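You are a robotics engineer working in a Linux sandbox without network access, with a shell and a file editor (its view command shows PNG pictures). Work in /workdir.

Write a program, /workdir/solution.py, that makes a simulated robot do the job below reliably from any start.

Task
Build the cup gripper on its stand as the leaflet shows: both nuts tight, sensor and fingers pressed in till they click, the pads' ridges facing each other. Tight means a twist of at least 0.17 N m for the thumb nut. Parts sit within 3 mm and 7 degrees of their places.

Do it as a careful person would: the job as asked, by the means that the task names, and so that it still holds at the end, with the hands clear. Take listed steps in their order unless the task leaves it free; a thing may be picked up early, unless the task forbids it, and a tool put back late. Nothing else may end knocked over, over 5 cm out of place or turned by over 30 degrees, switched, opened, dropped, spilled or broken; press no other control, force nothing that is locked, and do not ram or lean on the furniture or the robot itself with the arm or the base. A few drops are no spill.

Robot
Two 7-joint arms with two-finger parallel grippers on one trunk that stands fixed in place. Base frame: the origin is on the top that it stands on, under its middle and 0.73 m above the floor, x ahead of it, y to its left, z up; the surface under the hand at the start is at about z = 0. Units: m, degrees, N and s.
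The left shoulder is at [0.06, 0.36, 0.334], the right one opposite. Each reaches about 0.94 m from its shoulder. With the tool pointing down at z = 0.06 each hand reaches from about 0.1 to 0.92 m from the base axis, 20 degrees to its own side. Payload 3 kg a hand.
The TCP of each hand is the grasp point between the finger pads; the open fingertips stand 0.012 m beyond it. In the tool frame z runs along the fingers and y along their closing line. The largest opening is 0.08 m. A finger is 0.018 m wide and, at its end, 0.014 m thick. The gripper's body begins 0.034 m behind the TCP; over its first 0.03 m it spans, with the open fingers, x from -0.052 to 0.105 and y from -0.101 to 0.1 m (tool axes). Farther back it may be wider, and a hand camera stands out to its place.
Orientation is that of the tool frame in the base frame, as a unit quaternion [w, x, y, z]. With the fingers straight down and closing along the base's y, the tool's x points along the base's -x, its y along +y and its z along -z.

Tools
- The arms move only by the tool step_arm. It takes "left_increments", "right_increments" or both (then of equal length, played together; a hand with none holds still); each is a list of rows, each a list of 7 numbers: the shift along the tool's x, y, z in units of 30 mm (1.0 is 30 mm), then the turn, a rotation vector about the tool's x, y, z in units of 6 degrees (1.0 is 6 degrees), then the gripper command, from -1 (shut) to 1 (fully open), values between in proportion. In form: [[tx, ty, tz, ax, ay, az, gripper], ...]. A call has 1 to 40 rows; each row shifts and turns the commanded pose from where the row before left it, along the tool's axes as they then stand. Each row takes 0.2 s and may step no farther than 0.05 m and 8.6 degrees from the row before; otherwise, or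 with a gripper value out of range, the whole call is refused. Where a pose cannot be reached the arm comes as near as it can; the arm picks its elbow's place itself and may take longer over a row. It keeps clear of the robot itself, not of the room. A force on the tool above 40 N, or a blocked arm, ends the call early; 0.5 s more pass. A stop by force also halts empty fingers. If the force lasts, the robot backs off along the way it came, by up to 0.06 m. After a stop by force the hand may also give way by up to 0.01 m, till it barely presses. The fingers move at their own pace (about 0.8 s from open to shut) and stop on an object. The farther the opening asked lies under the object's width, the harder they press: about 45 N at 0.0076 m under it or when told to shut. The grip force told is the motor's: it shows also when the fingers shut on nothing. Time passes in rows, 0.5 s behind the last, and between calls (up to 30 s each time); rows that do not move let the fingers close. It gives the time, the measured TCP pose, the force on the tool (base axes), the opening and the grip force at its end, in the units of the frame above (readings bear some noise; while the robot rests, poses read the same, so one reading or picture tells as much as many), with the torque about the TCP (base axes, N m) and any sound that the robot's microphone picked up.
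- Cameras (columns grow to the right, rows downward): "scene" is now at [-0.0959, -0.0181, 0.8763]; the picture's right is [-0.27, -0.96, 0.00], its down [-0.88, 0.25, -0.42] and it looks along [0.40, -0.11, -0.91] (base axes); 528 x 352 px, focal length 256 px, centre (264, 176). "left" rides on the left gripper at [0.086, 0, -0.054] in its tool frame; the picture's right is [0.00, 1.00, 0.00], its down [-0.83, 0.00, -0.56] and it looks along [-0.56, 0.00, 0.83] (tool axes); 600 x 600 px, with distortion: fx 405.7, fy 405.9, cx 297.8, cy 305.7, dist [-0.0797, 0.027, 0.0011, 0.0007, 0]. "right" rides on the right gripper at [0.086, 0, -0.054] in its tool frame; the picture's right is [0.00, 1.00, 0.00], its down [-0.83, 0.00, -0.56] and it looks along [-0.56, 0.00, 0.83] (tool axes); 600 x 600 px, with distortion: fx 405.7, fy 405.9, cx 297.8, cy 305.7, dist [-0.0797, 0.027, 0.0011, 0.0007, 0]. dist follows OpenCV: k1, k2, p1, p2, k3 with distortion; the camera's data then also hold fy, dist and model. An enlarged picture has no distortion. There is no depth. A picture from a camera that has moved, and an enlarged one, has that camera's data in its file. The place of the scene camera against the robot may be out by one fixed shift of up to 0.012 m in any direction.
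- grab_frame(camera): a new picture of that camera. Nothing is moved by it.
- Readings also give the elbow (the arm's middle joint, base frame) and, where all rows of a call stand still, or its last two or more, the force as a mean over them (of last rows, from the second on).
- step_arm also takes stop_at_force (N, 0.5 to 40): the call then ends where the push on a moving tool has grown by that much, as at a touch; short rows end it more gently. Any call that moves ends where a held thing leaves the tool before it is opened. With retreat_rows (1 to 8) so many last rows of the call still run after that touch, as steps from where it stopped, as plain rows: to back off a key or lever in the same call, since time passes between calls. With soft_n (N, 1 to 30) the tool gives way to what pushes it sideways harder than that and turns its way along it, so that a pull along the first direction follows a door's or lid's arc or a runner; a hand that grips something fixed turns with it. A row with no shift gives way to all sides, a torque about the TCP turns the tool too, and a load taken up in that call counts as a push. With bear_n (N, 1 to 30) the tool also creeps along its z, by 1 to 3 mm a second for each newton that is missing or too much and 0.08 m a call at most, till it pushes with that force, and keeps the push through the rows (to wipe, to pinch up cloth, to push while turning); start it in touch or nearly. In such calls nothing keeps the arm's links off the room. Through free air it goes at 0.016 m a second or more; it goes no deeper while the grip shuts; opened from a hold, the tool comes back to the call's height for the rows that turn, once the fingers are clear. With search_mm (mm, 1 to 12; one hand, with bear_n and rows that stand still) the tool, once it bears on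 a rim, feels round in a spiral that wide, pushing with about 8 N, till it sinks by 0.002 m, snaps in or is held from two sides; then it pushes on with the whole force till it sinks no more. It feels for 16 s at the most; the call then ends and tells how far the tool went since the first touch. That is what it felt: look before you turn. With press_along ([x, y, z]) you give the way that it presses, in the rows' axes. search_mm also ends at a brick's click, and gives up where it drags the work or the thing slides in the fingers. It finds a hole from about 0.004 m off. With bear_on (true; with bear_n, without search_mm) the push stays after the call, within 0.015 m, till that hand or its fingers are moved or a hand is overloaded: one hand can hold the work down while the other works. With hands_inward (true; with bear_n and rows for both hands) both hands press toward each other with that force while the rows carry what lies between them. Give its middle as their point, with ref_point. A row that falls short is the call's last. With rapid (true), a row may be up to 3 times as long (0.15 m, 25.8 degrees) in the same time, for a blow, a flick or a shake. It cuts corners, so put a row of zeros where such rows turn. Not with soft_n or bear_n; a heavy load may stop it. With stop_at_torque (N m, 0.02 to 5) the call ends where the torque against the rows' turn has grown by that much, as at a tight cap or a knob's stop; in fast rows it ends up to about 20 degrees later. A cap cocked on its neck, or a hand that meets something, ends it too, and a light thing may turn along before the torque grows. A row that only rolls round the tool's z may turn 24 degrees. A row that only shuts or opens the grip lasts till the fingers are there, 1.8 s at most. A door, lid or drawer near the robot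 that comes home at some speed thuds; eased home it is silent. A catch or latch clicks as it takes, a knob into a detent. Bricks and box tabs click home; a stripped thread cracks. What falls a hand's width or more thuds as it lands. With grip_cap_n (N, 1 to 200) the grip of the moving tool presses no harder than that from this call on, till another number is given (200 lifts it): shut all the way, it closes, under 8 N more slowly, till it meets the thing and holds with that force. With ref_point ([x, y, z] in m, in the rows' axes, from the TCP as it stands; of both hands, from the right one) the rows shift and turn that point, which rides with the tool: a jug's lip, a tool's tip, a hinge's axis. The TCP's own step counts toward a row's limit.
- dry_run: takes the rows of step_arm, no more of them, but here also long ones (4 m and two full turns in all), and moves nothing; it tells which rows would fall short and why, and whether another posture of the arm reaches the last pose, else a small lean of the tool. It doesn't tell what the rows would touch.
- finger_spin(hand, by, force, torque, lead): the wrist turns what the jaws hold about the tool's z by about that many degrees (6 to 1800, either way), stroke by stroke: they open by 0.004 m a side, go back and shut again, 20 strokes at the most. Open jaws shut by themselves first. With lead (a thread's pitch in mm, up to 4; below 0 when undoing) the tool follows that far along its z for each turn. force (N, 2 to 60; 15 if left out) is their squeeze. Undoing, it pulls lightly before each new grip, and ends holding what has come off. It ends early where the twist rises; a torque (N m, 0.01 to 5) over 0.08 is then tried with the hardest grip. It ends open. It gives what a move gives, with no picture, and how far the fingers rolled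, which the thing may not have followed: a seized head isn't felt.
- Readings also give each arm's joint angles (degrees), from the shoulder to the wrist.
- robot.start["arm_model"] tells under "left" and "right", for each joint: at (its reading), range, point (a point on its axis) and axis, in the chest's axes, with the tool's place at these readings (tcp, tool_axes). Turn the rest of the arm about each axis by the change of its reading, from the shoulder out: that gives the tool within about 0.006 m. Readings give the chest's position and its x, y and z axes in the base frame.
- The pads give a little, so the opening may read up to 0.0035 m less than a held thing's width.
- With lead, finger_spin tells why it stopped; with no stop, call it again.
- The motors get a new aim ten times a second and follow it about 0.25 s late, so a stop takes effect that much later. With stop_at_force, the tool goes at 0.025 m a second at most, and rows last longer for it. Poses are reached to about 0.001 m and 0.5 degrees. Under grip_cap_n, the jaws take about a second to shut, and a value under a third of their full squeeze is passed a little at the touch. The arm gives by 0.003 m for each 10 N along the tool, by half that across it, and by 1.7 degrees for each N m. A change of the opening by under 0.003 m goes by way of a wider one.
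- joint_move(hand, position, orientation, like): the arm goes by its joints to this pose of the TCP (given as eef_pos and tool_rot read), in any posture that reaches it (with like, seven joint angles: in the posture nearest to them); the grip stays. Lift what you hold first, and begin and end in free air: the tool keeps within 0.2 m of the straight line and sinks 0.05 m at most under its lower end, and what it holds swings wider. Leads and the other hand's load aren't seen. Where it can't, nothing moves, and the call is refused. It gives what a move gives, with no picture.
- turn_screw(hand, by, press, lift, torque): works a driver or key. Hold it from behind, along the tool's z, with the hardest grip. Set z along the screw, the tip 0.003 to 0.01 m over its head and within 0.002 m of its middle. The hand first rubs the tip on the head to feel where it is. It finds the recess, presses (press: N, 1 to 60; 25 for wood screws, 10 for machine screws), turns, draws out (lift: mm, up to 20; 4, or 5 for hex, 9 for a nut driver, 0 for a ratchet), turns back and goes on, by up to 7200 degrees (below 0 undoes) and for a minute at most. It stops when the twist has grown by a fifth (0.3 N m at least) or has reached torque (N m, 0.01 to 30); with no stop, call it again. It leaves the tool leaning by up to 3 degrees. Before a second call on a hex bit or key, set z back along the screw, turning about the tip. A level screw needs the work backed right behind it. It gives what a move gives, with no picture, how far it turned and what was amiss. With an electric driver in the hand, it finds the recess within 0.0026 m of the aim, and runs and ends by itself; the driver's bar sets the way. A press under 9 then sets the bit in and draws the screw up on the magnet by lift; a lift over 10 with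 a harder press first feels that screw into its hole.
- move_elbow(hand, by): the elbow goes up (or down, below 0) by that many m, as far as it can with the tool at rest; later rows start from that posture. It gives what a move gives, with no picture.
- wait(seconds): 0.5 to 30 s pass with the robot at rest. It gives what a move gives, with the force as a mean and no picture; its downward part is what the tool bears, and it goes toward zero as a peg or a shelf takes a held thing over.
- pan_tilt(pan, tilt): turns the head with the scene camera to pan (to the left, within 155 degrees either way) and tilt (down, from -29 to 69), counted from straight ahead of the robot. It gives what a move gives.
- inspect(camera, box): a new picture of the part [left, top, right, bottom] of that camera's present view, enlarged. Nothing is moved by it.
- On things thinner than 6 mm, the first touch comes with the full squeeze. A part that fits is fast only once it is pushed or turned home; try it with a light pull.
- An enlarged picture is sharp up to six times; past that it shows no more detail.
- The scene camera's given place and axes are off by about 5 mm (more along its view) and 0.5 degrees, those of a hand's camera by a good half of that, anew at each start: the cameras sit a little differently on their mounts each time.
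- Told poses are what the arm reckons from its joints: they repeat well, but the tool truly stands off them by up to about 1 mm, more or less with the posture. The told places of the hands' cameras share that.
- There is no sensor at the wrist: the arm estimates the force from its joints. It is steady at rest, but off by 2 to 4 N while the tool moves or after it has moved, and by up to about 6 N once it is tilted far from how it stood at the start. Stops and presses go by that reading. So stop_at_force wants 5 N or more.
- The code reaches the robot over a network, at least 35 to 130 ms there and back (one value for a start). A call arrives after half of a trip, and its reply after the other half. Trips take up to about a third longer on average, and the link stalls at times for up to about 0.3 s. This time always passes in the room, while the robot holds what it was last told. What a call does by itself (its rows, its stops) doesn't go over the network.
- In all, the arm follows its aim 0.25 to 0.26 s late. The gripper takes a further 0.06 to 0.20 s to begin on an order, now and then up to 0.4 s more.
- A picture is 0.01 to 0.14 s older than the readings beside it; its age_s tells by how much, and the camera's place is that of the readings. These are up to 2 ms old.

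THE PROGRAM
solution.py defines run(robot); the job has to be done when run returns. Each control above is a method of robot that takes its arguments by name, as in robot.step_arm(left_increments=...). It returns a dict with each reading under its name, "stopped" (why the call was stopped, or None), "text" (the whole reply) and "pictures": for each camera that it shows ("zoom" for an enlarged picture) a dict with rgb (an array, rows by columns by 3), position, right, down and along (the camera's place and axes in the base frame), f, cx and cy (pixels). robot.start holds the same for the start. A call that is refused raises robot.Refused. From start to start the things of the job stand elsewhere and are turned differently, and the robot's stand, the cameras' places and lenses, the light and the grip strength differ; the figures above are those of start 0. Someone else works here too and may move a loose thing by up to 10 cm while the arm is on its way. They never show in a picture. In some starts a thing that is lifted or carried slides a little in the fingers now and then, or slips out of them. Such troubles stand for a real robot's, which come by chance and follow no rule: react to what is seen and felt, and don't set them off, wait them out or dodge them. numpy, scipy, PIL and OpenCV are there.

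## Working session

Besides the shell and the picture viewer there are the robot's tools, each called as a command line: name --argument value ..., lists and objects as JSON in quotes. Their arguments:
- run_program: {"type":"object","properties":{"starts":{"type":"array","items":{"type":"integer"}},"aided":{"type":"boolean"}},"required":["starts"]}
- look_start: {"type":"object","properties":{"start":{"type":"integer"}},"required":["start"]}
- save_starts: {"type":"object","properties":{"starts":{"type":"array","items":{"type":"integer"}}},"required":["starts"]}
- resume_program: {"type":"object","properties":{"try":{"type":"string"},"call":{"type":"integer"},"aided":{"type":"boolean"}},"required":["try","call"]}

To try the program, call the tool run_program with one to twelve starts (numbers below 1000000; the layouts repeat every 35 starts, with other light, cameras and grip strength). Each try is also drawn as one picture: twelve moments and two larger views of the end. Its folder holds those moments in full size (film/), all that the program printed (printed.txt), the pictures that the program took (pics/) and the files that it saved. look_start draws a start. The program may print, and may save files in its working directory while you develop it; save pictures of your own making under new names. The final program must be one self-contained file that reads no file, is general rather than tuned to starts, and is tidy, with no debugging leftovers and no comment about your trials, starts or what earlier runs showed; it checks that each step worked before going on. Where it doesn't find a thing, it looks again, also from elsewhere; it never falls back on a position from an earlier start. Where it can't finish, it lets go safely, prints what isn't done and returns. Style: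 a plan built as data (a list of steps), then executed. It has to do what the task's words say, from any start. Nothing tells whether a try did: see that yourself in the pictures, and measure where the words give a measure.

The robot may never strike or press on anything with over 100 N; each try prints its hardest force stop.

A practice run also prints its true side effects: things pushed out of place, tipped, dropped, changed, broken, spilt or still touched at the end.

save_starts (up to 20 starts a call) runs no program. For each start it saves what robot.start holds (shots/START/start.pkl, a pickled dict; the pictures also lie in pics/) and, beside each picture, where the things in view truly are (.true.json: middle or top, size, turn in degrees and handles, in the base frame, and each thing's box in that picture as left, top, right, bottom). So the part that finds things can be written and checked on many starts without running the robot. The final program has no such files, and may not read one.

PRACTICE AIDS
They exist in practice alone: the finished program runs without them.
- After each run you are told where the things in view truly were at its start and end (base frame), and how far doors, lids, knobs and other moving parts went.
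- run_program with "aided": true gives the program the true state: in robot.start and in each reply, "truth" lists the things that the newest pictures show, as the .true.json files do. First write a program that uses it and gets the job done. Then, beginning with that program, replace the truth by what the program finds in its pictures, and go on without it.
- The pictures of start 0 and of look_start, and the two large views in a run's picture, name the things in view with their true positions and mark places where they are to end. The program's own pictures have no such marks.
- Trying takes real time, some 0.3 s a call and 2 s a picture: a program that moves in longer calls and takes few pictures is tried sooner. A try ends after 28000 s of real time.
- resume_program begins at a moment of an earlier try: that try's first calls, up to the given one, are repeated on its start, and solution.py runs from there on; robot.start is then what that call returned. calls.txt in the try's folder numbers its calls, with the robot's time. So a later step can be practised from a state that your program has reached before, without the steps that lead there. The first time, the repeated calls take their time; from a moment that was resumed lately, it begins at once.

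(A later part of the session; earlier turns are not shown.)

```bash
cd /workdir && cat src/70* src/72*
```

```text
# ----------------------------------------------------- getting about, looking

WHOLE = (0, 0, 600, 600)
QUARTERS = [(x, y, x + 340, y + 340) for y in (0, 200) for x in (0, 260)]
HALVES = [(0, 90, 350, 440), (250, 90, 600, 440)]
LOOKOUTS = [((310, 110, 400, 0, 34), QUARTERS), ((400, 120, 380, 0, 12), HALVES),
            ((430, 420, 380, 0, 12), HALVES), ((350, 430, 400, 0, 34), QUARTERS)]
MORE_LOOKOUTS = [((300, 100, 300, -90, 20), QUARTERS), ((480, 180, 320, -70, 20), QUARTERS),
                 ((520, 380, 320, 0, 20), QUARTERS), ((360, 440, 300, 60, 20), QUARTERS)]
CALIBRATION = [(-170, 0, 20), (-85, 15, -20), (0, 30, -50), (0, 0, -10), (85, 0, 10)]


class Surveyor:
    """Moves the hands about, one at a time, and keeps the knowledge of the table up to date.

    `blanks` holds the lines of sight along which a kind of part was sought in vain."""

    def __init__(self, robot, steps):
        self.robot, self.table = robot, Table(steps)
        self.arms, self.active = [Arm(robot, name) for name in ("left", "right")], None
        self.blanks = collections.defaultdict(list)

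    def travel(self, arm, goal, opening=None, onward=None):
        """Takes the hand to the goal, if it can also go straight on from there to the `onward` pose."""
        if self.active not in (None, arm):
            self.park()
        onward = goal if onward is None else onward
        ways = itertools.islice(routes(arm, goal, self.table.obstacles(arm), max(arm.width, opening or 0)), 4)
        path = next((way for way in ways if arm.can_follow(way + line(goal, onward))), None)
        if path is None:
            arm.shunned.append(onward)
            raise NoWay(f"the {arm.name} hand has no way there")
        self.active, arm.opening = arm, opening or arm.opening
        if not arm.follow(path):
            raise Setback(f"the {arm.name} hand was stopped on its way")
        arm.straighten()

    def park(self):
        if self.active:
            self.travel(self.active, self.active.parking)
            self.active = None

    def look_round(self, arm, corners=WHOLE):
        view, screens = arm.picture(corners), self.table.screens(arm)
        self.table.take_in(view, screens)
        show("round", view, self.table.loose + [self.table.leaflet], arm.screens())  # dev
        view.cache.clear()
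        return view

    def sweep(self, arm, lookouts):
        """Looks over the arm's side of the table. Gives the pictures, each with what hid things in it."""
        views = []
        for (x, y, z, yaw, tilt), tiles in lookouts:
            with contextlib.suppress(Setback):
                self.travel(arm, hand_pose(x, y * arm.side, z, yaw * arm.side, tilt), FULL_OPENING)
                views += [(self.look_round(arm, tile), arm.screens()) for tile in tiles]
        return views

    def circle_round(self, point):
        """Brings a hand's camera to one side of the point after another, and yields its arm each time."""
        arms = sorted(self.arms, key=lambda arm: norm(point[:2] - arm.chain.base) - 150 * (arm is self.active))
        for tilt, arm, turn in itertools.product((0, 25), arms, (-30, -150, 85, 30, -90)):
            pose, obstacles = arm.vantage(point, turn, tilt, 290), self.table.obstacles(arm)
            if obstacles.hand_room(pose, FULL_OPENING) > 5 and strain(arm, obstacles, pose) < 60:
                with contextlib.suppress(NoWay):
                    self.travel(arm, pose, FULL_OPENING)
                    yield arm

    def examine(self, kind, sight):
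        """Looks at a line of sight from three sides. Gives the part there or None, and what else may be the part."""
        table, views, leads = self.table, [], []
        for arm in itertools.islice(self.circle_round(0.8 * sight[0] + 0.2 * sight[1]), 3):
            views.append((arm.look(sight, SHAPES[kind].radius + 15), table.known(arm)))
            leads += suspects(arm.picture(WHOLE), kind, table.known(arm))
        if len(views) < 2:
            return None, leads
        part = locate(views, kind, sight, table.berths(kind))
        trace("  located", listing([part]), part.pose[2], len(views), sight.ravel(), len(leads))  # dev
        for view, screens in views: show("locate", view, [part], screens)  # dev
        if part.score < LIKELY or any(overlap(part, other) for other in table.loose if other.score > SURE):
            return None, leads
        return (Thing(kind, part.pose, EXAMINED), leads) if part.score > SURE else (None, leads + [(3, plumb_line(part))])

    def follow_up(self, kind, leads):
        """Examines one lead after another, the best-attested first. Gives the part, or None."""
        def promise(sight):
            return (sum(worth for worth, other in leads if cross(sight, other))
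                    * 0.3 ** sum(cross(sight, blank) for blank in self.blanks[kind]))

        for _ in range(5):
            if not leads:
                break
            sight = max((sight for _, sight in leads), key=promise)
            part, more = self.examine(kind, sight)
            if part:
                return part
            self.blanks[kind].append(sight)
            leads = [lead for lead in leads + more if not cross(lead[1], sight)]
        return None

    def track_down(self, stray):
        """Looks for a part at and round the place where it was last. Gives it as it lies now, or None."""
        self.blanks[stray.kind].clear()
        return self.follow_up(stray.kind, [(1, plumb_line(stray))])

    def search_table(self, kinds, lookouts):
        """Looks over the table again for parts that are missing, also for any that do not lie flat on it."""
        table, leads = self.table, collections.defaultdict(list)

        def missing():
            return [kind for kind in kinds if not table.all_found(kind)]

        for arm in sorted(self.arms, key=lambda arm: arm is not self.active):
            for view, screens in self.sweep(arm, lookouts) if missing() else ():
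                for kind in missing():
                    leads[kind] += suspects(view, kind, screens + table.known(arm))
        for kind in missing():
            part = self.follow_up(kind, leads[kind])
            table.merge([part] if part else [], table.loose)

    def overlook(self):
        """Finds the leaflet, the stand and the notebook roughly, with the head's camera."""
        table = self.table
        screens = [(TRUNK["left"], np.eye(4))] + [link for arm in self.arms for link in arm.chain.links(arm.joints)]
        for pan in (0, -20, 20):
            self.robot.pan_tilt(pan=pan, tilt=65)
            self.robot.wait(seconds=0.5)
            picture = self.robot.grab_frame(camera="scene")["pictures"]["scene"]
            whole = View(picture, camera_frame(picture))
            table.leaflet, stands = detect_leaflet(whole, screens), []
            for middle in np.array([(350, 0, 0), (560, 400, 0), (560, -400, 0)]):
                half = 250 * whole.scale(middle) * whole.size / whole.size[0]
                pixel = np.clip(whole.project(middle), half, whole.size - half)
                corners = [int(round(corner)) for corner in (*(pixel - half), *(pixel + half))]
                picture = self.robot.inspect(camera="scene", box=corners)["pictures"]["zoom"]
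                view = View(picture, camera_frame(picture))
                stands += detect(view, "stand", screens + [table.leaflet.solid])
                table.take_in(view, screens + [table.leaflet.solid], {"notebook"})
            stands = [stand for stand in stands if stand.score > 0.3]
            if stands and table.leaflet.score > 0.35:
                table.stand = upright(max(stands, key=lambda stand: stand.score).pose)
                return
        raise Setback("the stand and the leaflet are not to be seen")

    def sight_stand(self, arm, reach):
        """The stand's pose as the hand's camera shows it, and the weights of its six freedoms."""
        shape, screens = SHAPES["stand"], arm.screens()
        view = arm.look(apply(self.table.stand, shape.corners), reach)
        poses = [self.table.stand @ level(yaw=yaw) for yaw in np.arange(-4, 4.1, 1.0)]
        guesses = [fit([(view, screens)], shape, pose, (9, 9, 6, 1, 1, 3), (4, 3, 2, 1.5, 1, 0.7, 0.5, 0.35, 0.35))
                   for _, pose in search(view, shape, poses, FLAT, reach, 1.5, screens, 3)]
        pose = max(guesses, key=lambda guess: edge_score(view, shape, guess, screens), default=None)
        if pose is None or edge_score(view, shape, pose, screens) < 0.35:
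            raise Setback("the stand does not show in the hand's camera")
        show("stand", view, [Thing("stand", pose)], screens)  # dev
        rows = 0.3 * edge_equations(view, shape, pose, screens, 0.35)[0]
        doubt = inv(rows.T @ rows) + np.diag([0.25, 0.25, 0.25, 0.07, 0.07, 0.07]) ** 2
        return pose, np.linalg.cholesky(inv(doubt)).T

    def calibrate(self, arm):
        """Finds where the camera sits on the hand, from pictures of the stand taken from all round."""
        table, sightings = self.table, []
        for turn, tilt, back in CALIBRATION:
            spot = level(*table.stand[:2, 3], 0, arm.chain.bearing(table.stand) + turn)
            with contextlib.suppress(Setback):
                self.travel(arm, spot @ hand_pose(-back, 0, 190, 0, tilt), FULL_OPENING)
                pose, weights = self.sight_stand(arm, 16 if sightings else 36)
                camera, table.stand = arm.pose @ arm.mount, upright(pose)
                sightings.append((camera, inv(camera) @ pose, weights))
        if len(sightings) < 3:
            raise Setback(f"the {arm.name} camera could not be calibrated")

        def misses(values):
            stand, change = table.stand @ twist(values[6:]), twist(values[:6])
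            return np.concatenate([weights @ offset(stand, camera @ change @ seen) for camera, seen, weights in sightings]
                                  + [values / (4, 4, 4, 0.4, 0.4, 0.4, 20, 20, 0.6, 0.05, 0.05, 9)])

        values = least_squares(misses, np.zeros(12), loss="soft_l1", f_scale=2).x
        trace("cal", arm.name, len(sightings), values, round(np.sum(misses(values) ** 2), 1))  # dev
        arm.mount, table.stand = arm.mount @ twist(values[:6]), upright(table.stand @ twist(values[6:]))
        arm.stand = table.stand

    def survey(self):
        """Clears the head's view, calibrates both hand cameras, and finds what is on the table."""
        table = self.table
        for arm in self.arms:
            arm.move(lifted(arm.aim, max(0, arm.parking[2, 3] - arm.aim[2, 3])))
        for arm in self.arms * 2:
            if gap(arm.pose, arm.parking) > 20:
                arm.jump(arm.parking)
        if any(gap(arm.pose, arm.parking) > 20 for arm in self.arms):
            raise Setback("the arms could not be moved aside")
        self.overlook()
        views, from_head = [], table.stand
        for arm in self.arms:
            self.calibrate(arm)
            if not views:
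                shift = frame(table.stand[:3, 3] - from_head[:3, 3])
                table.leaflet, table.loose = table.leaflet.seen_from(shift), [t.seen_from(shift) for t in table.loose]
            views += self.sweep(arm, LOOKOUTS)
        before = table.leaflet.pose  # dev
        table.leaflet.pose = fit(views, *table.leaflet.solid, (10, 1, 10, 0, 2, 0), (12, 8, 5, 3, 2, 2))
        trace("leaflet", table.leaflet.pose[:2, 3], offset(before, table.leaflet.pose))  # dev
        trace("found", listing(table.loose))  # dev
        self.search_table([kind for kind in table.steps if len(table.of_kind(kind)) < table.expected[kind]], MORE_LOOKOUTS)
        trace("missing", [kind for kind in table.steps if not table.all_found(kind)])  # dev
# ----------------------------------------------- taking parts, putting them down

ATTEMPTS = 16


class Handler(Surveyor):
    """Chooses grasps, takes parts, watches them in the jaws, and puts them down. `intent` is the grasp on its way."""

    def __init__(self, robot, steps):
        super().__init__(robot, steps)
        self.intent = None

    # ---- choosing

    def stage(self, load):
        """Where the load has to go next."""
        step = self.table.steps[load.kind]
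        return step.via if load.tipped and step.via else step

    def is_intended(self, grasp):
        return self.intent is not None and grasp.arm is self.intent.arm and near(grasp.tool, self.intent.tool, 12, 10)

    def best_grasp(self, parts, sequel, tiers, but=(), more=()):
        """The cheapest grasp in the first tier that has one; or None.

        `sequel` tells what it costs to go on from a load. Things in `but` count as gone, those in `more` as there."""
        obstacles = functools.lru_cache(lambda arm, part: self.table.obstacles(arm, [part, *but], more))
        for tilts, skews in tiers:
            options, rated = [grasp for part in parts for grasp in grasps(self.arms, part, tilts, skews)], {}
            for grasp in options:
                turn = norm(offset(grasp.arm.aim, grasp.tool)[3:])
                grasp.cost += turn / 30 + 20 * (grasp.arm is not self.active) + 50 * (not self.is_intended(grasp))
            for grasp in sorted(options, key=lambda grasp: grasp.cost):
                if len(rated) == 8 or any(cost < grasp.cost + 5 for cost in rated.values()):
                    break
                around = obstacles(grasp.arm, grasp.part)
                cost = sequel(grasp, around) if grasp.works(around) else np.inf
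                if cost < np.inf:
                    rated[grasp] = grasp.cost + cost
            if rated:
                return min(rated, key=rated.get)
        return None

    def useful_grasp(self, parts, tiers=TIERS[:len(TILTS)]):
        """A grasp with which a part can go straight to the stand, or else be turned the right way up; or None."""
        def fitting_cost(grasp, obstacles):
            load = grasp.load(grasp.tool)
            fitting = best_fitting(grasp.arm, load, self.stage(load), self.table, obstacles)
            return fitting.cost if fitting else np.inf

        def righting_cost(grasp, _):
            way = setting(grasp.load(grasp.tool))
            erectness = way[1].pose[2, 2] if way else -1
            return 100 * (1 - erectness) if erectness > grasp.part.pose[2, 2] + 0.25 else np.inf

        return (self.best_grasp(parts, fitting_cost, tiers)
                or self.best_grasp([part for part in parts if is_tipped(part.pose)], righting_cost, tiers))

    def any_grasp(self, parts, tiers=TIERS, but=(), more=()):
        """A grasp with which one of the parts can be moved; or None."""
        return self.best_grasp(parts, lambda grasp, _: 0 if setting(grasp.load(grasp.tool)) else np.inf, tiers, but, more)

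    def clearing_grasp(self, part):
        """A grasp of a neighbour that is in the part's way; or None."""
        neighbours = sorted((thing for thing in self.table.loose
                             if thing is not part and thing.kind in GRIPS and gap(thing.pose, part.pose) < 170),
                            key=lambda thing: norm(thing.cloud - part.middle, axis=1).min())
        for group in [[thing] for thing in neighbours] + [neighbours[:i + 1] for i in range(1, len(neighbours))]:
            grasp = self.any_grasp([part], but=group) and self.any_grasp(group)
            if grasp:
                return grasp
        return None

    # ---- picking

    def pick(self, choose):
        """Takes a part with the grasp that `choose` gives, which is asked again after each look. Gives the arm."""
        table, self.intent = self.table, None
        for _ in range(ATTEMPTS):
            grasp = choose()
            if grasp is None:
                break
            arm, part = grasp.arm, grasp.part
            if self.is_intended(grasp):
                self.take(grasp)
                return arm
            trace("grasp", arm.name, listing([part]), describe(grasp.tool), grasp.skew, grasp.opening, round(grasp.cost))  # dev
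            with contextlib.suppress(NoWay):
                self.intent, count = None, min(len(table.of_kind(part.kind)), table.expected[part.kind])
                self.travel(arm, backed(grasp.tool, STAND_OFF), grasp.opening, grasp.tool)
                self.look_round(arm)
                if len(table.of_kind(part.kind)) < count:
                    raise Setback(f"the {part.kind} is no longer where it was", part)
                self.intent = grasp
        for arm in self.arms:
            arm.shunned.clear()
        raise Setback("no way to take the part was found")

    def take(self, grasp):
        """Comes down on the part from where the hand waits, shuts the jaws on it, and lifts it."""
        arm, part = grasp.arm, grasp.part
        self.table.loose.remove(part)
        others = [thing.solid for thing in self.table.loose if thing.score > 0.35 and gap(thing.pose, part.pose) < 150]
        self.close_in(grasp, others)
        arm.set_opening(0)
        view, screens = arm.look(part.corners, 8), self.table.screens(arm) + others
        load, turnable = grasp.load(arm.pose), bool(period_of(part.kind, part.pose))
        pose = arm.pose @ load.pose
        guesses = search(view, part.shape, [turned(pose, part.shape, yaw) for yaw in (-3, -1.5, 0, 1.5, 3) if turnable or not yaw],
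                         FLAT, 2 + abs(grasp.skew) / 4, 0.5, screens)
        held = fit([(view, screens)], part.shape, guesses[0][1] if guesses else pose, leeway(pose, 2, 0.1, 3 * turnable))
        show("held", view, [Thing(part.kind, held)], screens)  # dev
        arm.load, load.pose, load.score = load, inv(arm.pose) @ held, edge_score(view, part.shape, held, screens)
        load.bias = inv(load.pose) @ self.sight_load(arm, view, others)[0]
        trace("  took", "shut", offset(pose, held), "w", round(arm.width, 1), "bias", offset(np.eye(4), load.bias), round(load.score, 2))  # dev
        path = way_out(arm.aim, part)
        if not (arm.still_holds() and arm.move(path[0], stride=5, stop_at_force=25) and arm.move(path[-1], stride=20)):
            arm.shunned.append(grasp.tool)
            raise Setback(f"the {part.kind} did not come up")

    def close_in(self, grasp, others):
        """Brings the open jaws round the part, and makes its pose exact from a picture above it and one at it."""
        arm, part = grasp.arm, grasp.part
        turnable = bool(period_of(part.kind, part.pose))
        spread = leeway(part.pose, 4, 1, 6 * turnable)
        first = arm.look(part.corners, 12), self.table.screens(arm) + others
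        seen = pin_down(first[0], part.kind, part.pose, first[1], 4, (-4, -2, 0, 2, 4) if turnable else (0,))
        show("first", first[0], [seen], first[1])  # dev
        if seen.score < (LIKELY if part.score == EXAMINED else 0.5):
            raise Setback(f"the {part.kind} is not as it seemed", part)
        part.pose, arm.opening = fit([first], part.shape, seen.pose, spread), grasp.opening
        tool = grasp.grip.tool(part, grasp.yaw + grasp.skew, grasp.tilt)
        arrived = (tool is not None and arm.move(backed(tool, 50)) and arm.move(backed(tool, 6), stop_at_force=12)
                   and arm.move(tool, stride=2, stop_at_force=10))
        if not arrived:
            arm.shunned.append(grasp.tool)
            raise Setback(f"the fingers did not get round the {part.kind}", part)
        second = arm.look(part.corners), self.table.screens(arm) + others
        before = part.pose  # dev
        part.pose = fit([first, second], part.shape, part.pose, spread)
        show("second", second[0], [part], second[1])  # dev
        trace("  close", round(seen.score, 2), offset(before, part.pose), round(edge_score(second[0], *part.solid, second[1]), 2))  # dev
        if edge_score(second[0], *part.solid, second[1]) < 0.25:
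            raise Setback(f"the {part.kind} is not between the fingers", part)

    @staticmethod
    def sight_load(arm, view, screens=()):
        """The pose in the tool's frame at which the picture shows the load, and how well."""
        load, screens = arm.load, arm.screens()[:1] + list(screens)
        shape = Group([(load.shape, load.pose @ load.bias)])
        pose = fit([(view, screens)], shape, arm.pose, (1, 0.4, 1, 0.7, 2, 0.7), (1, 0.7, 0.5, 0.35, 0.35))
        if edge_score(view, shape, pose, screens) < 0.85 * load.score:
            poses = [arm.pose @ twist((0, 0, 0, 0, pitch, 0)) for pitch in np.arange(-30, 30.1, 2.5)]
            guesses = [fit([(view, screens)], shape, guess, (3, 0.4, 3, 0.7, 5, 0.7))
                       for _, guess in search(view, shape, poses, arm.pose[:3, ::2].T[:2], 9, 0.75, screens)]
            pose = max([pose] + guesses, key=lambda guess: edge_score(view, shape, guess, screens))
        return inv(arm.pose) @ pose @ load.pose @ load.bias, edge_score(view, shape, pose, screens)

    @staticmethod
    def check_grip(arm):
        if not arm.still_holds():
            raise Setback(f"the {arm.load.kind} slipped out")

    def check_load(self, arm, view=None):
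        """Looks whether the part is still in the jaws, and where it has slid to."""
        load = arm.load
        self.check_grip(arm)
        view = view or arm.look(load.seen_from(arm.pose).corners, 10)
        seen, score = self.sight_load(arm, view)
        trace("  load", offset(np.eye(4), seen @ inv(load.bias) @ inv(load.pose)), round(score, 2))  # dev
        if score > 0.5 * load.score:
            load.pose = seen @ inv(load.bias)
        show("load", view, [load.seen_from(arm.pose)], arm.screens()[:1])  # dev

    # ---- putting down

    def free_places(self, arm, tool, part):
        """Frames on the table, the best first, in which the arm can set down its load with the tool at that pose."""
        obstacles = self.table.obstacles(arm)
        space = cKDTree(obstacles.points[:, :2]).query(PLACES)[0] - part.shape.radius
        outlying = np.maximum(abs(PLACES[:, 1]) - 240, 0) + np.maximum(300 - PLACES[:, 0], 0)
        costs = norm(PLACES - arm.aim[:2, 3], axis=1) - 5 * np.minimum(space, 70) + 1.5 * outlying
        for i in np.argsort(costs):
            if space[i] < 15 - part.shape.radius / 3 or norm(PLACES[i] - self.table.stand[:2, 3]) < 200:
                continue
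            for yaw in sorted(range(-150, 181, 30), key=abs):
                place = level(*PLACES[i], 0, yaw_of(arm.aim @ POINTING_DOWN) + yaw)
                path = way_out(place @ tool, part)
                if (strain(arm, obstacles, place @ tool, path[-1]) < 30
                        and obstacles.room(part.seen_from(place).solid) >= PLENTY
                        and all(obstacles.hand_room(pose, arm.load.grip.width + 14) > 5 for pose in [place @ tool] + path)):
                    yield place

    def handy_place(self, arm, tool, part):
        """A free place from which the part can go on toward the stand; failing that, any free place."""
        self.intent = None
        some, all_places = itertools.tee(itertools.islice(self.free_places(arm, tool, part), 24))
        tiers = TIERS[1:len(TILTS)] if is_tipped(part.pose) else [((0,), (0,))]
        return next(itertools.chain((place for place in some if self.useful_grasp([part.seen_from(place)], tiers)),
                                    all_places), None)

    def put_down(self, arm):
        """Leaves the load at a free place on the table, as nearly upright as can be."""
        load = arm.load
        self.check_load(arm)
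        for _ in range(4):
            way = setting(load)
            place = self.handy_place(arm, *way) if way else None
            if place is None:
                break
            tool, part, held = place @ way[0], way[1].seen_from(place), load.pose
            trace("  put", listing([part]), part.pose[2], describe(tool))  # dev
            with contextlib.suppress(NoWay):
                self.travel(arm, way_out(tool, part)[-1], onward=tool)
                self.look_round(arm)
                self.check_load(arm)
                if near(held, load.pose, 1.5, 3) and self.set_down(arm, tool, part):
                    self.table.loose.append(part)
                    return
        raise Setback(f"no place was found for the {load.kind}")

    def set_down(self, arm, tool, part):
        """Lowers the load till it touches the table, and lets go. Tells whether it did."""
        path, obstacles = way_out(tool, part), self.table.obstacles(arm)
        if obstacles.hand_room(path[0], arm.load.grip.width + 10, arm.load) < 1:
            return False
        if arm.move(*path[:0:-1], stride=20) and arm.move(path[0], stop_at_force=12):
            arm.move(lifted(tool, -1), stride=1, stop_at_force=6)
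        self.check_grip(arm)
        if abs(arm.pose[2, 3] - tool[2, 3]) > 6:
            arm.shunned.append(tool)
            arm.move(*path[1:], stride=20)
            return False
        self.let_go(arm, 10)
        return True

    @staticmethod
    def let_go(arm, slack=RELEASE):
        arm.set_opening(max(arm.load.grip.width, arm.width) + slack)
        arm.load = None
        arm.back_off()
```

```bash
cd /workdir && cat src/75* src/80* devhook.py
```

```text
# ---------------------------------------------------------------- building

TIGHT = 0.17
STROKE = 55.0
RUN_DOWN = 16
NUT_OPENING = 28.0
STAND_DOUBT = (0.6, 0.6, 0.25, 0.08, 0.08, 0.2)
NUDGES = [(0, 0), (0.9, 0), (-0.9, 0), (0, 0.9), (0, -0.9)]


class Builder(Handler):
    """Fits the parts and fastens them. `nuts` holds the arm and the tool's pose with which each nut was turned."""

    def __init__(self, robot, steps):
        super().__init__(robot, steps)
        self.nuts = []

    # ---- fitting

    def go_beside(self, arm, step, seat):
        """Takes the load to where the camera can look past it at the stand."""
        above = lifted(self.table.stand @ seat, step.entry + 30) @ inv(arm.load.pose)
        asides = [frame(way * self.table.stand[:3, 1]) @ above for way in (-step.aside, step.aside)]
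        obstacles = self.table.obstacles(arm)
        for pose in sorted(asides, key=lambda pose: strain(arm, obstacles, pose)):
            with contextlib.suppress(NoWay):
                return self.travel(arm, pose, onward=above)
        return self.travel(arm, above)

    def aim_at(self, arm, step, seat):
        """Brings the load over the seat. Gives the seat's pose as the camera shows it; None if the load has slid."""
        table, load, held = self.table, arm.load, arm.load.pose
        self.go_beside(arm, step, seat)
        self.check_load(arm)
        if not near(held, load.pose, 1.5, 3):
            return None
        whole = Group([thing.solid for thing in table.built])
        views = [(arm.look(apply(table.stand, whole.corners)), arm.screens())]
        table.stand = fit(views, whole, arm.stand, STAND_DOUBT)
        show("aside", views[0][0], table.assembly, views[0][1])  # dev
        hover = lifted(table.stand @ seat, step.entry + 6) @ inv(load.pose)
        if not (arm.move(lifted(hover, 24), lifted(hover, 10)) and arm.move(hover, stride=4, stop_at_force=12)):
            raise Setback(f"the {step.kind} did not get over its seat")
        view = arm.look(np.vstack([apply(table.stand @ seat, load.shape.corners), load.seen_from(arm.pose).corners]), 12)
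        self.check_load(arm, view)
        if not near(held, load.pose, 1.5, 3):
            arm.move(lifted(hover, 24), stride=10)
            return None
        views.append((view, arm.screens()))
        table.stand = fit(views, whole, arm.stand, STAND_DOUBT)
        base = min((thing for thing in table.built if thing.kind == step.onto), key=lambda thing: gap(thing.pose, seat))
        others = [thing.seen_from(table.stand).solid for thing in table.built if thing is not base]
        pose = fit([(view, screens + others) for view, screens in views], base.shape, table.stand @ base.pose,
                   (0.7, 0.7, 0, 0, 0, 0.7), (0.7, 0.5, 0.35, 0.35))
        trace("  aim stand", describe(table.stand, 2), "base", offset(table.stand @ base.pose, pose)[[0, 1, 5]])  # dev
        show("hover", view, [Thing(base.kind, pose)], views[1][1] + others)  # dev
        return pose @ inv(base.seat) @ seat

    def lower(self, arm, step, seat, drop):
        """Lowers the load into the seat, till it is `drop` above it. Tells whether it got there."""
        tool, enough = seat @ inv(arm.load.pose), drop + step.snap + 1.8
        if not arm.settle(lifted(tool, step.entry + 2)):
            return False
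        aim, arm.clicked = lifted(arm.aim, -step.entry - 2), False
        if arm.move(lifted(aim, max(step.entry - 5, drop + 0.3)), stride=1.5, stop_at_force=14):
            trace("  entered", arm.pose[:3, 3] - tool[:3, 3], arm.force)  # dev
            if step.entry - 5 > drop:
                arm.move(lifted(aim, drop + 0.3), stride=4 if step.entry > 25 else 1.5, stop_at_force=14)
        trace("  lowered", arm.pose[:3, 3] - tool[:3, 3], arm.force)  # dev
        if arm.still_holds() and arm.pose[2, 3] - tool[2, 3] > max(step.entry - 3, enough):
            arm.bear_down(10, search_mm=3)
            trace("  searched", arm.pose[:3, 3] - tool[:3, 3], arm.force)  # dev
        return arm.still_holds() and arm.pose[2, 3] - tool[2, 3] < enough

    def fit_load(self, arm, step):
        """Fits the load and lets go of it. Gives its seat, or None where it cannot be fitted as it is held."""
        table, nudges = self.table, list(NUDGES)
        for _ in range(ATTEMPTS):
            fitting = best_fitting(arm, arm.load, step, table, table.obstacles(arm))
            if fitting is None or not nudges:
                break
            trace("  fitting", describe(fitting.seat), fitting.drop, round(fitting.cost))  # dev
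            with contextlib.suppress(NoWay):
                seat = self.aim_at(arm, step, fitting.seat)
                if seat is None:
                    continue
                seat = frame((*table.stand[:2, :2] @ nudges.pop(0), 0)) @ seat
                if self.lower(arm, step, seat, fitting.drop):
                    checkpoint(self, "lowered", locals())  # dev
                    if step.fasten:
                        step.fasten(self, arm, seat)
                    self.let_go(arm)
                    return fitting.seat
                self.check_grip(arm)
                fail_fast("not lowered")  # dev
                if not arm.move(lifted(seat, step.entry + 15) @ inv(arm.load.pose), stride=5, stop_at_force=25):
                    raise Setback(f"the {step.kind} is stuck")
        return None

    def verify(self, arm, step, seat):
        """Looks whether the part sits in its seat, if need be from other sides too, and if so counts it as built."""
        table, shape = self.table, SHAPES[step.kind]
        whole = Group([thing.solid for thing in table.built])
        view = arm.look(apply(table.stand @ seat, shape.corners), 35)
        stand = fit([(view, arm.screens() + [(shape, table.stand @ seat)])], whole, table.stand, (0.7, 0.7, 0.4, 0.1, 0.1, 0.3))
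        screens = arm.screens() + [thing.seen_from(stand).solid for thing in table.built]
        pose = fit([(view, screens)], shape, stand @ seat, (1, 1, 1, 0.5, 0.5, 2 if LOOKS[step.kind].period > 90 else 0))
        trace("  seat", offset(stand @ seat, pose), round(edge_score(view, shape, pose, screens), 2), "stand", offset(table.stand, stand))  # dev
        show("seat", view, [Thing(step.kind, pose)], screens)  # dev
        if edge_score(view, shape, pose, screens) > 0.3 and near(stand @ seat, pose, 2.5, 5):
            table.add_built(step.kind, seat, inv(stand) @ pose)
        else:
            print(f"{step.name}: the {step.kind} does not show in its seat")
            fail_fast("not in seat")  # dev
            self.account_for(Thing(step.kind, stand @ seat), fastened=True)

    # ---- fastening

    @staticmethod
    def stroke(arm, centre):
        """Grips the nut anew and turns it clockwise. Once it is tight, the fingers slip on it."""
        if arm.set_opening(NUT_OPENING) and arm.roll(centre, -STROKE) and arm.set_opening(0):
            if arm.width < NUT_OPENING - 9:
                raise Setback("the nut is not between the fingers")
            arm.roll(lifted(centre, -1), STROKE)

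    def tighten(self, arm, centre):
        """Turns the nut till it takes a twist well above what is asked, and then once more."""
        for _ in range(6):
            self.stroke(arm, centre)
            if arm.set_opening(NUT_OPENING) and arm.roll(centre, 0) and arm.feels_twist(1.3 * TIGHT):
                self.stroke(arm, centre)
                arm.set_opening(NUT_OPENING)
                arm.roll(centre, 0)
                return
        raise Setback("the nut does not get tight")

    def screw_down(self, arm, seat):
        centre = GRIPS["nut"][0].tool(Thing("nut", seat), yaw_of(inv(seat) @ arm.aim @ POINTING_DOWN), 0)
        arm.roll(arm.aim, STROKE)
        for _ in range(RUN_DOWN):
            self.stroke(arm, centre)
        self.tighten(arm, centre)
        self.nuts.append((arm, centre))

    def retighten(self):
        """The second nut presses the stack down a little, so the first one is tried again."""
        def turn(arm, centre):
            self.travel(arm, backed(centre, 45), NUT_OPENING + 4)
            if not (arm.move(backed(centre, 20), stride=10) and arm.move(centre, stride=4, stop_at_force=12)):
                raise Setback("the fingers met something on the way to the nut")
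            self.tighten(arm, centre)
            arm.back_off()

        if not any(self.attempt("checking the first nut", lambda: turn(*self.nuts[0])) for _ in range(3)):
            raise Setback("the first nut could not be checked")

    def press_home(self, arm, _):
        arm.bear_down(8)
        self.check_grip(arm)

    def click_home(self, arm, _):
        for force in (10, 18, 28):
            if not arm.clicked:
                self.check_grip(arm)
                arm.bear_down(force)
        if not arm.clicked:
            raise Setback(f"the {arm.load.kind} did not click")

    # ---- setbacks

    def account_for(self, stray, fastened=False):
        """Looks for a stray part. It counts as built if it sits in its seat as it should, and else as loose."""
        table, step = self.table, self.table.steps[stray.kind]
        part = self.track_down(stray)
        if part is None:
            return
        pose, period = inv(table.stand) @ part.pose, LOOKS[part.kind].period
        for seat in table.open_seats(step) if fastened or not step.fasten else ():
            yaw = yaw_of(inv(seat) @ pose)
            seat = seat @ level(yaw=min(step.turns, key=lambda turn: abs(wrap(turn - yaw))) if period > 90 else yaw)
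            if near(seat, pose, 2.5, 5):
                table.add_built(part.kind, seat, pose)
                return
        table.merge([part], table.loose)

    def recover(self, stray):
        """Brings the working hand into free air after a setback, and looks for a part that has gone astray."""
        arm = self.active
        low = arm is not None and arm.aim[2, 3] < 200
        if arm and arm.load:
            if not arm.still_holds() or low and not arm.move(lifted(arm.aim, 45), stride=5, stop_at_force=20):
                stray = arm.load.seen_from(arm.pose)
                self.let_go(arm)
        elif low:
            arm.set_opening(max(arm.opening, arm.width + RELEASE * (arm.opening == 0)))
            arm.back_off()
        if stray:
            self.account_for(stray)

    def attempt(self, name, action):
        """Tells whether the action went without a setback."""
        try:
            action()
        except Setback as setback:
            print(f"{name}: {setback}")
            fail_fast(setback)  # dev
            with contextlib.suppress(Setback):
                self.recover(setback.stray)
            return False
        return True

    # ---- the steps of the plan

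    def hand_with(self, choose):
        """The arm that holds a part; if none does, one is picked first."""
        return self.active if self.active and self.active.load else self.pick(choose)

    def advance(self, step):
        """Fetches a part of the step and fits it; or else moves it, or what is in its way, to a better place."""
        def choose():
            parts = self.table.of_kind(step.kind)[:self.table.expected[step.kind]]
            return self.useful_grasp(parts) or self.any_grasp(parts) or next(filter(None, map(self.clearing_grasp, parts)), None)

        arm = self.hand_with(choose)
        stage = self.stage(arm.load)
        seat = self.fit_load(arm, stage) if stage.kind == step.kind else None
        if seat is None:
            self.put_down(arm)
        elif stage is step:
            self.verify(arm, step, seat)
        else:
            self.table.loose.append(Thing(step.kind, self.table.stand @ seat, EXAMINED))

    def add_parts(self, step):
        table, searches = self.table, [LOOKOUTS, MORE_LOOKOUTS] * 3
        for arm in self.arms:
            arm.shunned.clear()
        for _ in range(ATTEMPTS * len(step.seats)):
            if not table.open_seats(step):
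                return
            checkpoint(self, step.kind)  # dev
            if table.of_kind(step.kind) or self.active and self.active.load:
                self.attempt(step.name, lambda: self.advance(step))
            elif searches:
                self.attempt(step.name, lambda: self.search_table([step.kind], searches.pop(0)))
            else:
                raise Setback(f"no {step.kind} is to be seen")
        if table.open_seats(step):
            raise Setback("it did not work in many attempts")

    def will_be_shut_in(self, part):
        """Whether the part gets harder to take once the parts before it are on the stand."""
        table = self.table
        earlier = list(itertools.takewhile(lambda kind: kind != part.kind, table.steps))
        more = [Thing(kind, table.stand @ seat) for kind in earlier for seat in table.open_seats(table.steps[kind])]
        gone = [thing for thing in table.loose if thing.kind in earlier]
        tier = next((tier for tier in TIERS if self.any_grasp([part], [tier], gone)), None)
        return tier is not None and not self.any_grasp([part], [tier], gone, more)

    def make_room(self):
        """Moves parts that lie close to the stand away while they can still be reached."""
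        table = self.table

        def choose():
            return self.any_grasp([thing for thing in table.loose if thing.kind in GRIPS and thing.kind != "finger"
                                   and gap(thing.pose, table.stand) < 190 and self.will_be_shut_in(thing)])

        for _ in range(ATTEMPTS):
            if not (self.active and self.active.load or choose()):
                return
            checkpoint(self, "room")  # dev
            self.attempt("making room", lambda: self.put_down(self.hand_with(choose)))

    def withdraw(self):
        """Leaves what is still held on the table, and takes the hand away."""
        for _ in range(3):
            if self.active and self.active.load:
                self.attempt("letting go", lambda: self.put_down(self.active))
        for _ in range(2):
            self.attempt("withdrawing", self.park)
# -------------------------------------------------------------------- plan

@dataclass(frozen=True)
class Step:
    """One picture of the leaflet.

    seats:  where its parts go, in the stand's frame (x along the rods)
    onto:   the part that guides them in
    entry:  how far above its seat a part meets that guide
    drop:   how far it may slide down by itself, where the hand cannot follow
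    snap:   the last bit of the way, which takes `fasten`
    turns:  the turns in the seat that make no difference
    lean:   how far from upright the hand may be
    aside:  how far to the side the part is held to look past it
    rolls:  the turns of the hand that must be within reach
    via:    where a part that lies on its side is stood up first"""
    name: str
    kind: str
    seats: list
    onto: str
    entry: float
    drop: float = 2
    snap: float = 0
    fasten: object = None
    turns: tuple = (0, 180)
    lean: float = 26
    aside: float = 55
    rolls: tuple = ()
    via: object = None

    def carry_out(self, builder):
        builder.add_parts(self)


@dataclass(frozen=True)
class Chore:
    """Work between the pictures of the leaflet."""
    name: str
    carry_out: object


def pair(x, z):
    return [level(-x, 0, z), level(x, 0, z, 180)]


ON_A_NUT = Step("standing the sensor up", "sensor", pair(ROD, 124.6), "nut", entry=0, drop=0, turns=ALL_ROUND, lean=52)
PLAN = [
    Chore("looking over the table", Builder.survey),
    Chore("making room round the stand", Builder.make_room),
    Step("adapter disc", "disc", [level(z=28)], "stand", entry=87, drop=50, lean=14),
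    Step("light ring", "ring", [level(z=40)], "stand", entry=75, drop=38, lean=14),
    Step("motor block", "motor", [level(z=50)], "stand", entry=65, drop=12),
    Chore("making room under the rail", Builder.make_room),
    Step("rail housing", "rail", [level(z=80)], "stand", entry=35, aside=85),
    Step("pinion", "pinion", [level(z=88)], "motor", entry=10, drop=8, lean=14),
    Step("toothed slides", "slide", pair(50, 88), "rail", entry=11, turns=(0,)),
    Step("end stops", "stop", pair(72.5, 88), "rail", entry=11),
    Step("cover plate", "cover", [level(z=99)], "stand", entry=16, aside=75),
    Step("thumb nuts", "nut", pair(ROD, 109), "stand", entry=6, snap=3.6, lean=3,
         fasten=Builder.screw_down, rolls=(-STROKE, STROKE)),
    Chore("checking the first nut", Builder.retighten),
    Step("cup sensor", "sensor", [level(z=100.5)], "cover", entry=8.5, snap=2, lean=40,
         fasten=Builder.click_home, via=ON_A_NUT),
    Step("fingers", "finger", pair(50, 95.3), "slide", entry=15, snap=2, fasten=Builder.click_home),
    Step("cup pads", "pad", pair(50, 136.8), "finger", entry=30, snap=3, turns=(0,), fasten=Builder.press_home),
]


def run(robot):
    builder = Builder(robot, [step for step in PLAN if isinstance(step, Step)])
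    builder = resumed(robot) or builder  # dev
    for done, step in enumerate(PLAN):
        if done < DEV["step"]: continue  # dev
        DEV["step"] = done  # dev
        try:
            step.carry_out(builder)
        except (Setback, robot.Refused) as trouble:
            print(f"Stopped at {step.name}: {trouble}. Not done: {', '.join(rest.name for rest in PLAN[done:])}.")
            break
    else:
        print("The cup gripper is built.")
    builder.withdraw()

# ---- dev hooks
import pickle,os,sys,time,traceback
np.set_printoptions(precision=2,suppress=True,linewidth=220)
DEV=dict(n=0,calls=0,fast=False,resume=None,t=0,after=None,keep=False,step=0,seen=set())
LOG=open('log.txt','w'); TRUTH=open('truth.txt','w')
def trace(*a): print('%4d'%DEV['t'],*a,file=LOG,flush=True)
def listing(T): return ' '.join('%s(%d,%d,%d|%.2f)'%(t.kind,*t.pose[:2,3],yaw_of(t.pose),t.score) for t in T)
def describe(P,n=0):
    if P[2,2]<0: return '[%d %d %d yaw %d tilt %d]'%(*P[:3,3],np.degrees(np.arctan2(-P[0,1],P[1,1])),np.degrees(np.arcsin(P[2,0])))
    return str(np.round([*P[:3,3],yaw_of(P)],n))
def sound(arm): return [l for l in arm.text.split('\n') if 'sound' in l.lower() or 'hear' in l.lower()]
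def show(tag,view,things,screens=()):
    im=(255*(view.rgb[:,:,::-1]/255.)**.7).astype('u1').copy()
    for k,t in enumerate(things):
        px=view.outline(t.shape,t.pose,list(screens)+[o.solid for o in things if o is not t and len(things)<20 and tag=='aside'])[1]
        for u,v in px: cv2.circle(im,(int(round(u*16)),int(round(v*16))),12,(255,0,255),-1,cv2.LINE_AA,4)
        if tag=='round' and len(px): cv2.putText(im,'%s %.2f'%(t.kind,t.score),tuple(int(c) for c in px.mean(0)),0,.45,(0,255,255),1,cv2.LINE_AA)
    DEV['n']+=1; name='o%03d_%s_%s'%(DEV['n'],tag,things[0].kind if tag not in('round','aside') else '')
    cv2.imwrite(name+'.jpg',im); trace('   #',name)
    if tag!='round' or DEV['keep']: pickle.dump((dict(jpg=cv2.imencode('.png' if DEV['keep'] else '.jpg',view.rgb,[1,95])[1],f=view.f,cx=view.centre[0]+.5,cy=view.centre[1]+.5),view.pose,[(t.kind,t.pose) for t in things],[(next((k for k in SHAPES if SHAPES[k] is b),None) or ('trunk' if b in TRUNK.values() else float(2*b.solids[0].outline[:,1].max())),p) for b,p in screens]),open(name+'.pkl','wb'))
class Counted:
    def __init__(s,robot): s.r=robot; s.start=robot.start; s.Refused=robot.Refused
    def __getattr__(s,name):
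        def f(**k):
            DEV['calls']+=1; r=getattr(s.r,name)(**k); DEV['t']=r.get('time',DEV['t'])
            for t in r.get('truth') or []:
                key=(t['name'],*np.round(np.array(t['centre'])/.004),round(t['tilt']/10))
                if key not in DEV['seen']: DEV['seen'].add(key); print('%4d'%DEV['t'],t['name'],np.round(np.array(t['centre'])*1000,1),t['yaw'],t['tilt'],file=TRUTH,flush=True)
            extra={k:v for k,v in r.items() if not k.startswith(('left','right','chest','head','every row','stopped')) and 'times;' not in k and 'stops so far' not in k and k not in('stopped','text','time','pictures','truth')}
            if extra: trace('   EXTRA',name,extra)
            elif name!='dry_run' and any(w in r.get('text','') for w in ('click','thud','crack')): trace('   TEXT',r['text'][:150],r['text'][-150:])
            return r
        return f
def flat(x):
    if isinstance(x,Thing): return ('T',type(x).__name__,{k:flat(v) for k,v in vars(x).items()})
    if isinstance(x,Grip): return ('G',vars(x))
    return [flat(y) for y in x] if isinstance(x,list) else x
def unflat(x):
    if isinstance(x,tuple) and x[0]=='T': return globals()[x[1]](**{k:unflat(v) for k,v in x[2].items()})
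    if isinstance(x,tuple) and x[0]=='G': return Grip(**{k:v for k,v in x[1].items() if k!='x'})
    return [unflat(y) for y in x] if isinstance(x,list) else x
def checkpoint(b,tag,loc=None):
    for a in b.arms: a.call('wait',seconds=.5) if a is b.active and tag=='lowered' else None
    trace('== checkpoint',tag,'call',DEV['calls'])
    pickle.dump(dict(table={k:flat(v) for k,v in vars(b.table).items() if k!='steps'},arms=[{k:flat(v) for k,v in vars(a).items() if k not in('robot','chain','reply')} for a in b.arms],
      active=b.active and b.active.name,step=DEV['step'],nuts=[(a.name,c) for a,c in b.nuts],model=DEV['start'],seat=loc and loc.get('seat'),fseat=loc and loc['fitting'].seat),open('state%d.pkl'%DEV['calls'],'wb'))
    if DEV.get('until')==tag or DEV.get('until')==(tag,loc and loc['step'].kind): raise SystemExit
def fail_fast(e):
    trace('SETBACK',e)
    DEV['setbacks']=DEV.get('setbacks',0)+1
    if DEV['fast'] or DEV['setbacks']>DEV.get('most',9): raise SystemExit
def restore(robot):
    run_,call=DEV['resume']; S=pickle.load(open('/workdir/runs/%s/state%d.pkl'%(run_,call),'rb'))
    robot.start=DEV['start']=S['model']; b=Builder(robot,[s for s in PLAN if isinstance(s,Step)]); DEV['calls']=call
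    vars(b.table).update({k:unflat(v) for k,v in S['table'].items()})
    for a,d in zip(b.arms,S['arms']): vars(a).update({k:unflat(v) for k,v in d.items()})
    arm={a.name:a for a in b.arms}
    b.active=arm.get(S['active']); b.S=S; b.nuts=[(arm[n],c) for n,c in S.get('nuts',[])]
    if 'step' in S: DEV['step']=S['step']
    else:
        for t in b.table.built[1:]: b.table.expected[t.kind]-=1
        DEV['step']=next(i for i,s in enumerate(PLAN) if isinstance(s,Step) and b.table.open_seats(s))
    for a in b.arms: a.stand=a.stand if a.stand is not None else level(359.8,-149.4,0,90)
    return b
def resumed(robot):
    if not DEV['resume']: return None
    b=restore(robot)
    if DEV['after']: DEV['after'](b)
    return b
real_run=run
def run(robot):
    robot=Counted(robot)
    if robot.start['time']<1: DEV['resume']=None
    if DEV['resume']: robot.start=pickle.load(open('/workdir/runs/%s/state%d.pkl'%DEV['resume'],'rb'))['model']
    DEV['start']={k:v for k,v in robot.start.items() if k!='truth'}
    try: real_run(robot)
    except SystemExit: pass
    except Exception: trace('CRASH',traceback.format_exc()); print('crash',traceback.format_exc()[-600:])
    finally: trace('end',DEV['calls'])
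```

```bash
cd /workdir && ls runs | tail -8 && ls runs/029_start57 | head -20 && for s in 57 68; do echo == $s; grep -E "slide|finger|pad|stand" runs/029_start$s/truth.txt | tail -32; done; cat off.py t_loc.py
```

```text
026_start9
027_start5
028_start22
029_start52
029_start55
029_start57
029_start68
030_start52
calls.txt
film
film.png
log.txt
o001_stand_stand.jpg
o001_stand_stand.pkl
o002_stand_stand.jpg
o002_stand_stand.pkl
o003_stand_stand.jpg
o003_stand_stand.pkl
o004_stand_stand.jpg
o004_stand_stand.pkl
o005_stand_stand.jpg
o005_stand_stand.pkl
o006_round_.jpg
o007_round_.jpg
o008_round_.jpg
o009_round_.jpg
o010_round_.jpg
o011_round_.jpg
== 57
2287 gripper finger [360.   1. 153.] 90.0 1
2289 gripper finger [360.   0. 148.] 90.0 1
2291 toothed slide [360.  34.  99.] -90.0 0
2291 gripper finger [360.  -1. 142.] 90.0 1
2293 gripper finger [360.   0. 132.] 90.0 0
2314 cup pad [ 247. -124.   23.] -128.0 0
2315 cup pad [ 247. -123.   94.] -128.0 0
2317 cup pad [306.   5. 214.] -90.0 0
2320 cup pad [361.   5. 200.] -90.0 0
2321 cup pad [361.   4. 190.] -90.0 0
2324 cup pad [361.   4. 186.] -90.0 0
2325 cup pad [361.   4. 179.] -90.0 0
2327 cup pad [361.   3. 155.] -90.0 0
2364 cup pad [266.   4.  17.] -36.0 0
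2367 cup pad [266.   4.  23.] -36.0 0
2368 cup pad [257.  -7.  91.] -36.0 0
2375 cup pad [ 246. -122.   92.] 84.0 1
2378 cup pad [ 234. -120.   35.] 85.0 1
2379 cup pad [ 231. -120.   24.] 85.0 1
2382 cup pad [ 232. -120.   17.] 85.0 1
2422 cup pad [ 232. -121.   93.] 85.0 0
2426 cup pad [416.  97. 215.] 91.0 1
2428 cup pad [361.  98. 201.] 91.0 0
2430 cup pad [361.  98. 191.] 91.0 0
2432 cup pad [362.  98. 186.] 91.0 0
2452 cup pad [361.  99. 196.] 90.0 0
2454 cup pad [415.  98. 212.] 90.0 0
2458 cup pad [361.  98. 189.] 90.0 0
2479 cup pad [363.  97. 185.] 89.0 0
2480 cup pad [361.  98. 197.] 91.0 0
2482 cup pad [416.  99. 213.] 91.0 1
2499 cup pad [362.  95. 155.] 91.0 1
== 68
1100 gripper finger [361. 101. 142.] -89.0 0
1102 gripper finger [361. 100. 133.] -89.0 0
1124 gripper finger [404. -57.  82.] -83.0 0
1126 gripper finger [403. -58. 153.] -83.0 0
1128 gripper finger [415. 201. 178.] -90.0 0
1129 gripper finger [414. 201. 177.] -90.0 0
1131 gripper finger [360. 200. 164.] -90.0 1
1132 gripper finger [360. 201. 153.] -90.0 1
1134 gripper finger [361. 200. 149.] -90.0 1
1135 gripper finger [361. 200. 146.] -90.0 1
1143 gripper finger [361. 197. 132.] -90.0 0
1164 cup pad [320. -40.  23.] -34.0 1
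1165 cup pad [320. -40.  93.] -34.0 0
1167 cup pad [416. 105. 213.] -90.0 0
1170 cup pad [360. 105. 200.] -90.0 1
1171 cup pad [360. 104. 190.] -90.0 1
1173 cup pad [361. 105. 186.] -89.0 1
1175 cup pad [361. 105. 179.] -89.0 1
1177 cup pad [361. 105. 155.] -89.0 1
1200 cup pad [ 535. -185.   23.] 104.0 0
1201 cup pad [ 535. -185.   93.] 104.0 1
1205 cup pad [416. 197. 216.] 91.0 1
1207 cup pad [361. 198. 201.] 91.0 0
1209 cup pad [361. 198. 190.] 91.0 0
1211 cup pad [361. 199. 186.] 91.0 1
1231 cup pad [360. 199. 196.] 92.0 1
1233 cup pad [415. 198. 213.] 92.0 1
1235 cup pad [360. 197. 199.] 91.0 1
1236 cup pad [361. 197. 189.] 91.0 1
1260 cup pad [415. 197. 212.] 90.0 1
1268 cup pad [361. 197. 185.] 90.0 1
1275 cup pad [361. 194. 155.] 90.0 1
# offline access to a checkpoint: b=state(run,call)
import os,types,pickle
os.chdir('/tmp'); src=open('/workdir/lib.py').read()+open('/workdir/devhook.py').read(); exec(src); os.chdir('/workdir')
def state(run_,call):
    DEV['resume']=(run_,call); return restore(types.SimpleNamespace(start=None,Refused=ValueError))
def shot(path):
    p,pose,things,sc=pickle.load(open(path,'rb')); p['rgb']=cv2.imdecode(p['jpg'],1)
    return View(p,pose),[Thing(k,P) for k,P in things],[(SHAPES[k] if k in SHAPES else TRUNK['left'] if k=='trunk' else jaws(round(-k)),P) for k,P in sc]
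exec(open('/workdir/off.py').read())
import glob,re,time
if len(sys.argv)<2:
  for k in GRIPS: print(k,[np.round(p[2,:3],2).tolist() for p in all_rests(k)])
for run_ in sys.argv[1:]:
    L=open('/workdir/runs/%s/log.txt'%run_).read().split('\n')
    for i,l in enumerate(L):
        m=re.search(r'located (\w+)\((.*?)\) \[(.*?)\] (\d) \[(.*?)\]',l)
        if not m: continue
        kind,n=m[1],int(m[4]); sight=np.array(m[5].split(),float).reshape(2,3)
        views=[]
        for f in L[i+1:i+1+n]:
            v,_,sc=shot('/workdir/runs/%s/%s.pkl'%(run_,f.split()[-1])); views.append((v,sc))
        t=time.time(); p=locate(views,kind,sight,[])
        print(l[:5],'was',m[2],'now',listing([p]),p.pose[2],'%.0fs'%(time.time()-t),[len(suspects(v,kind,sc)) for v,sc in views],flush=True)
```

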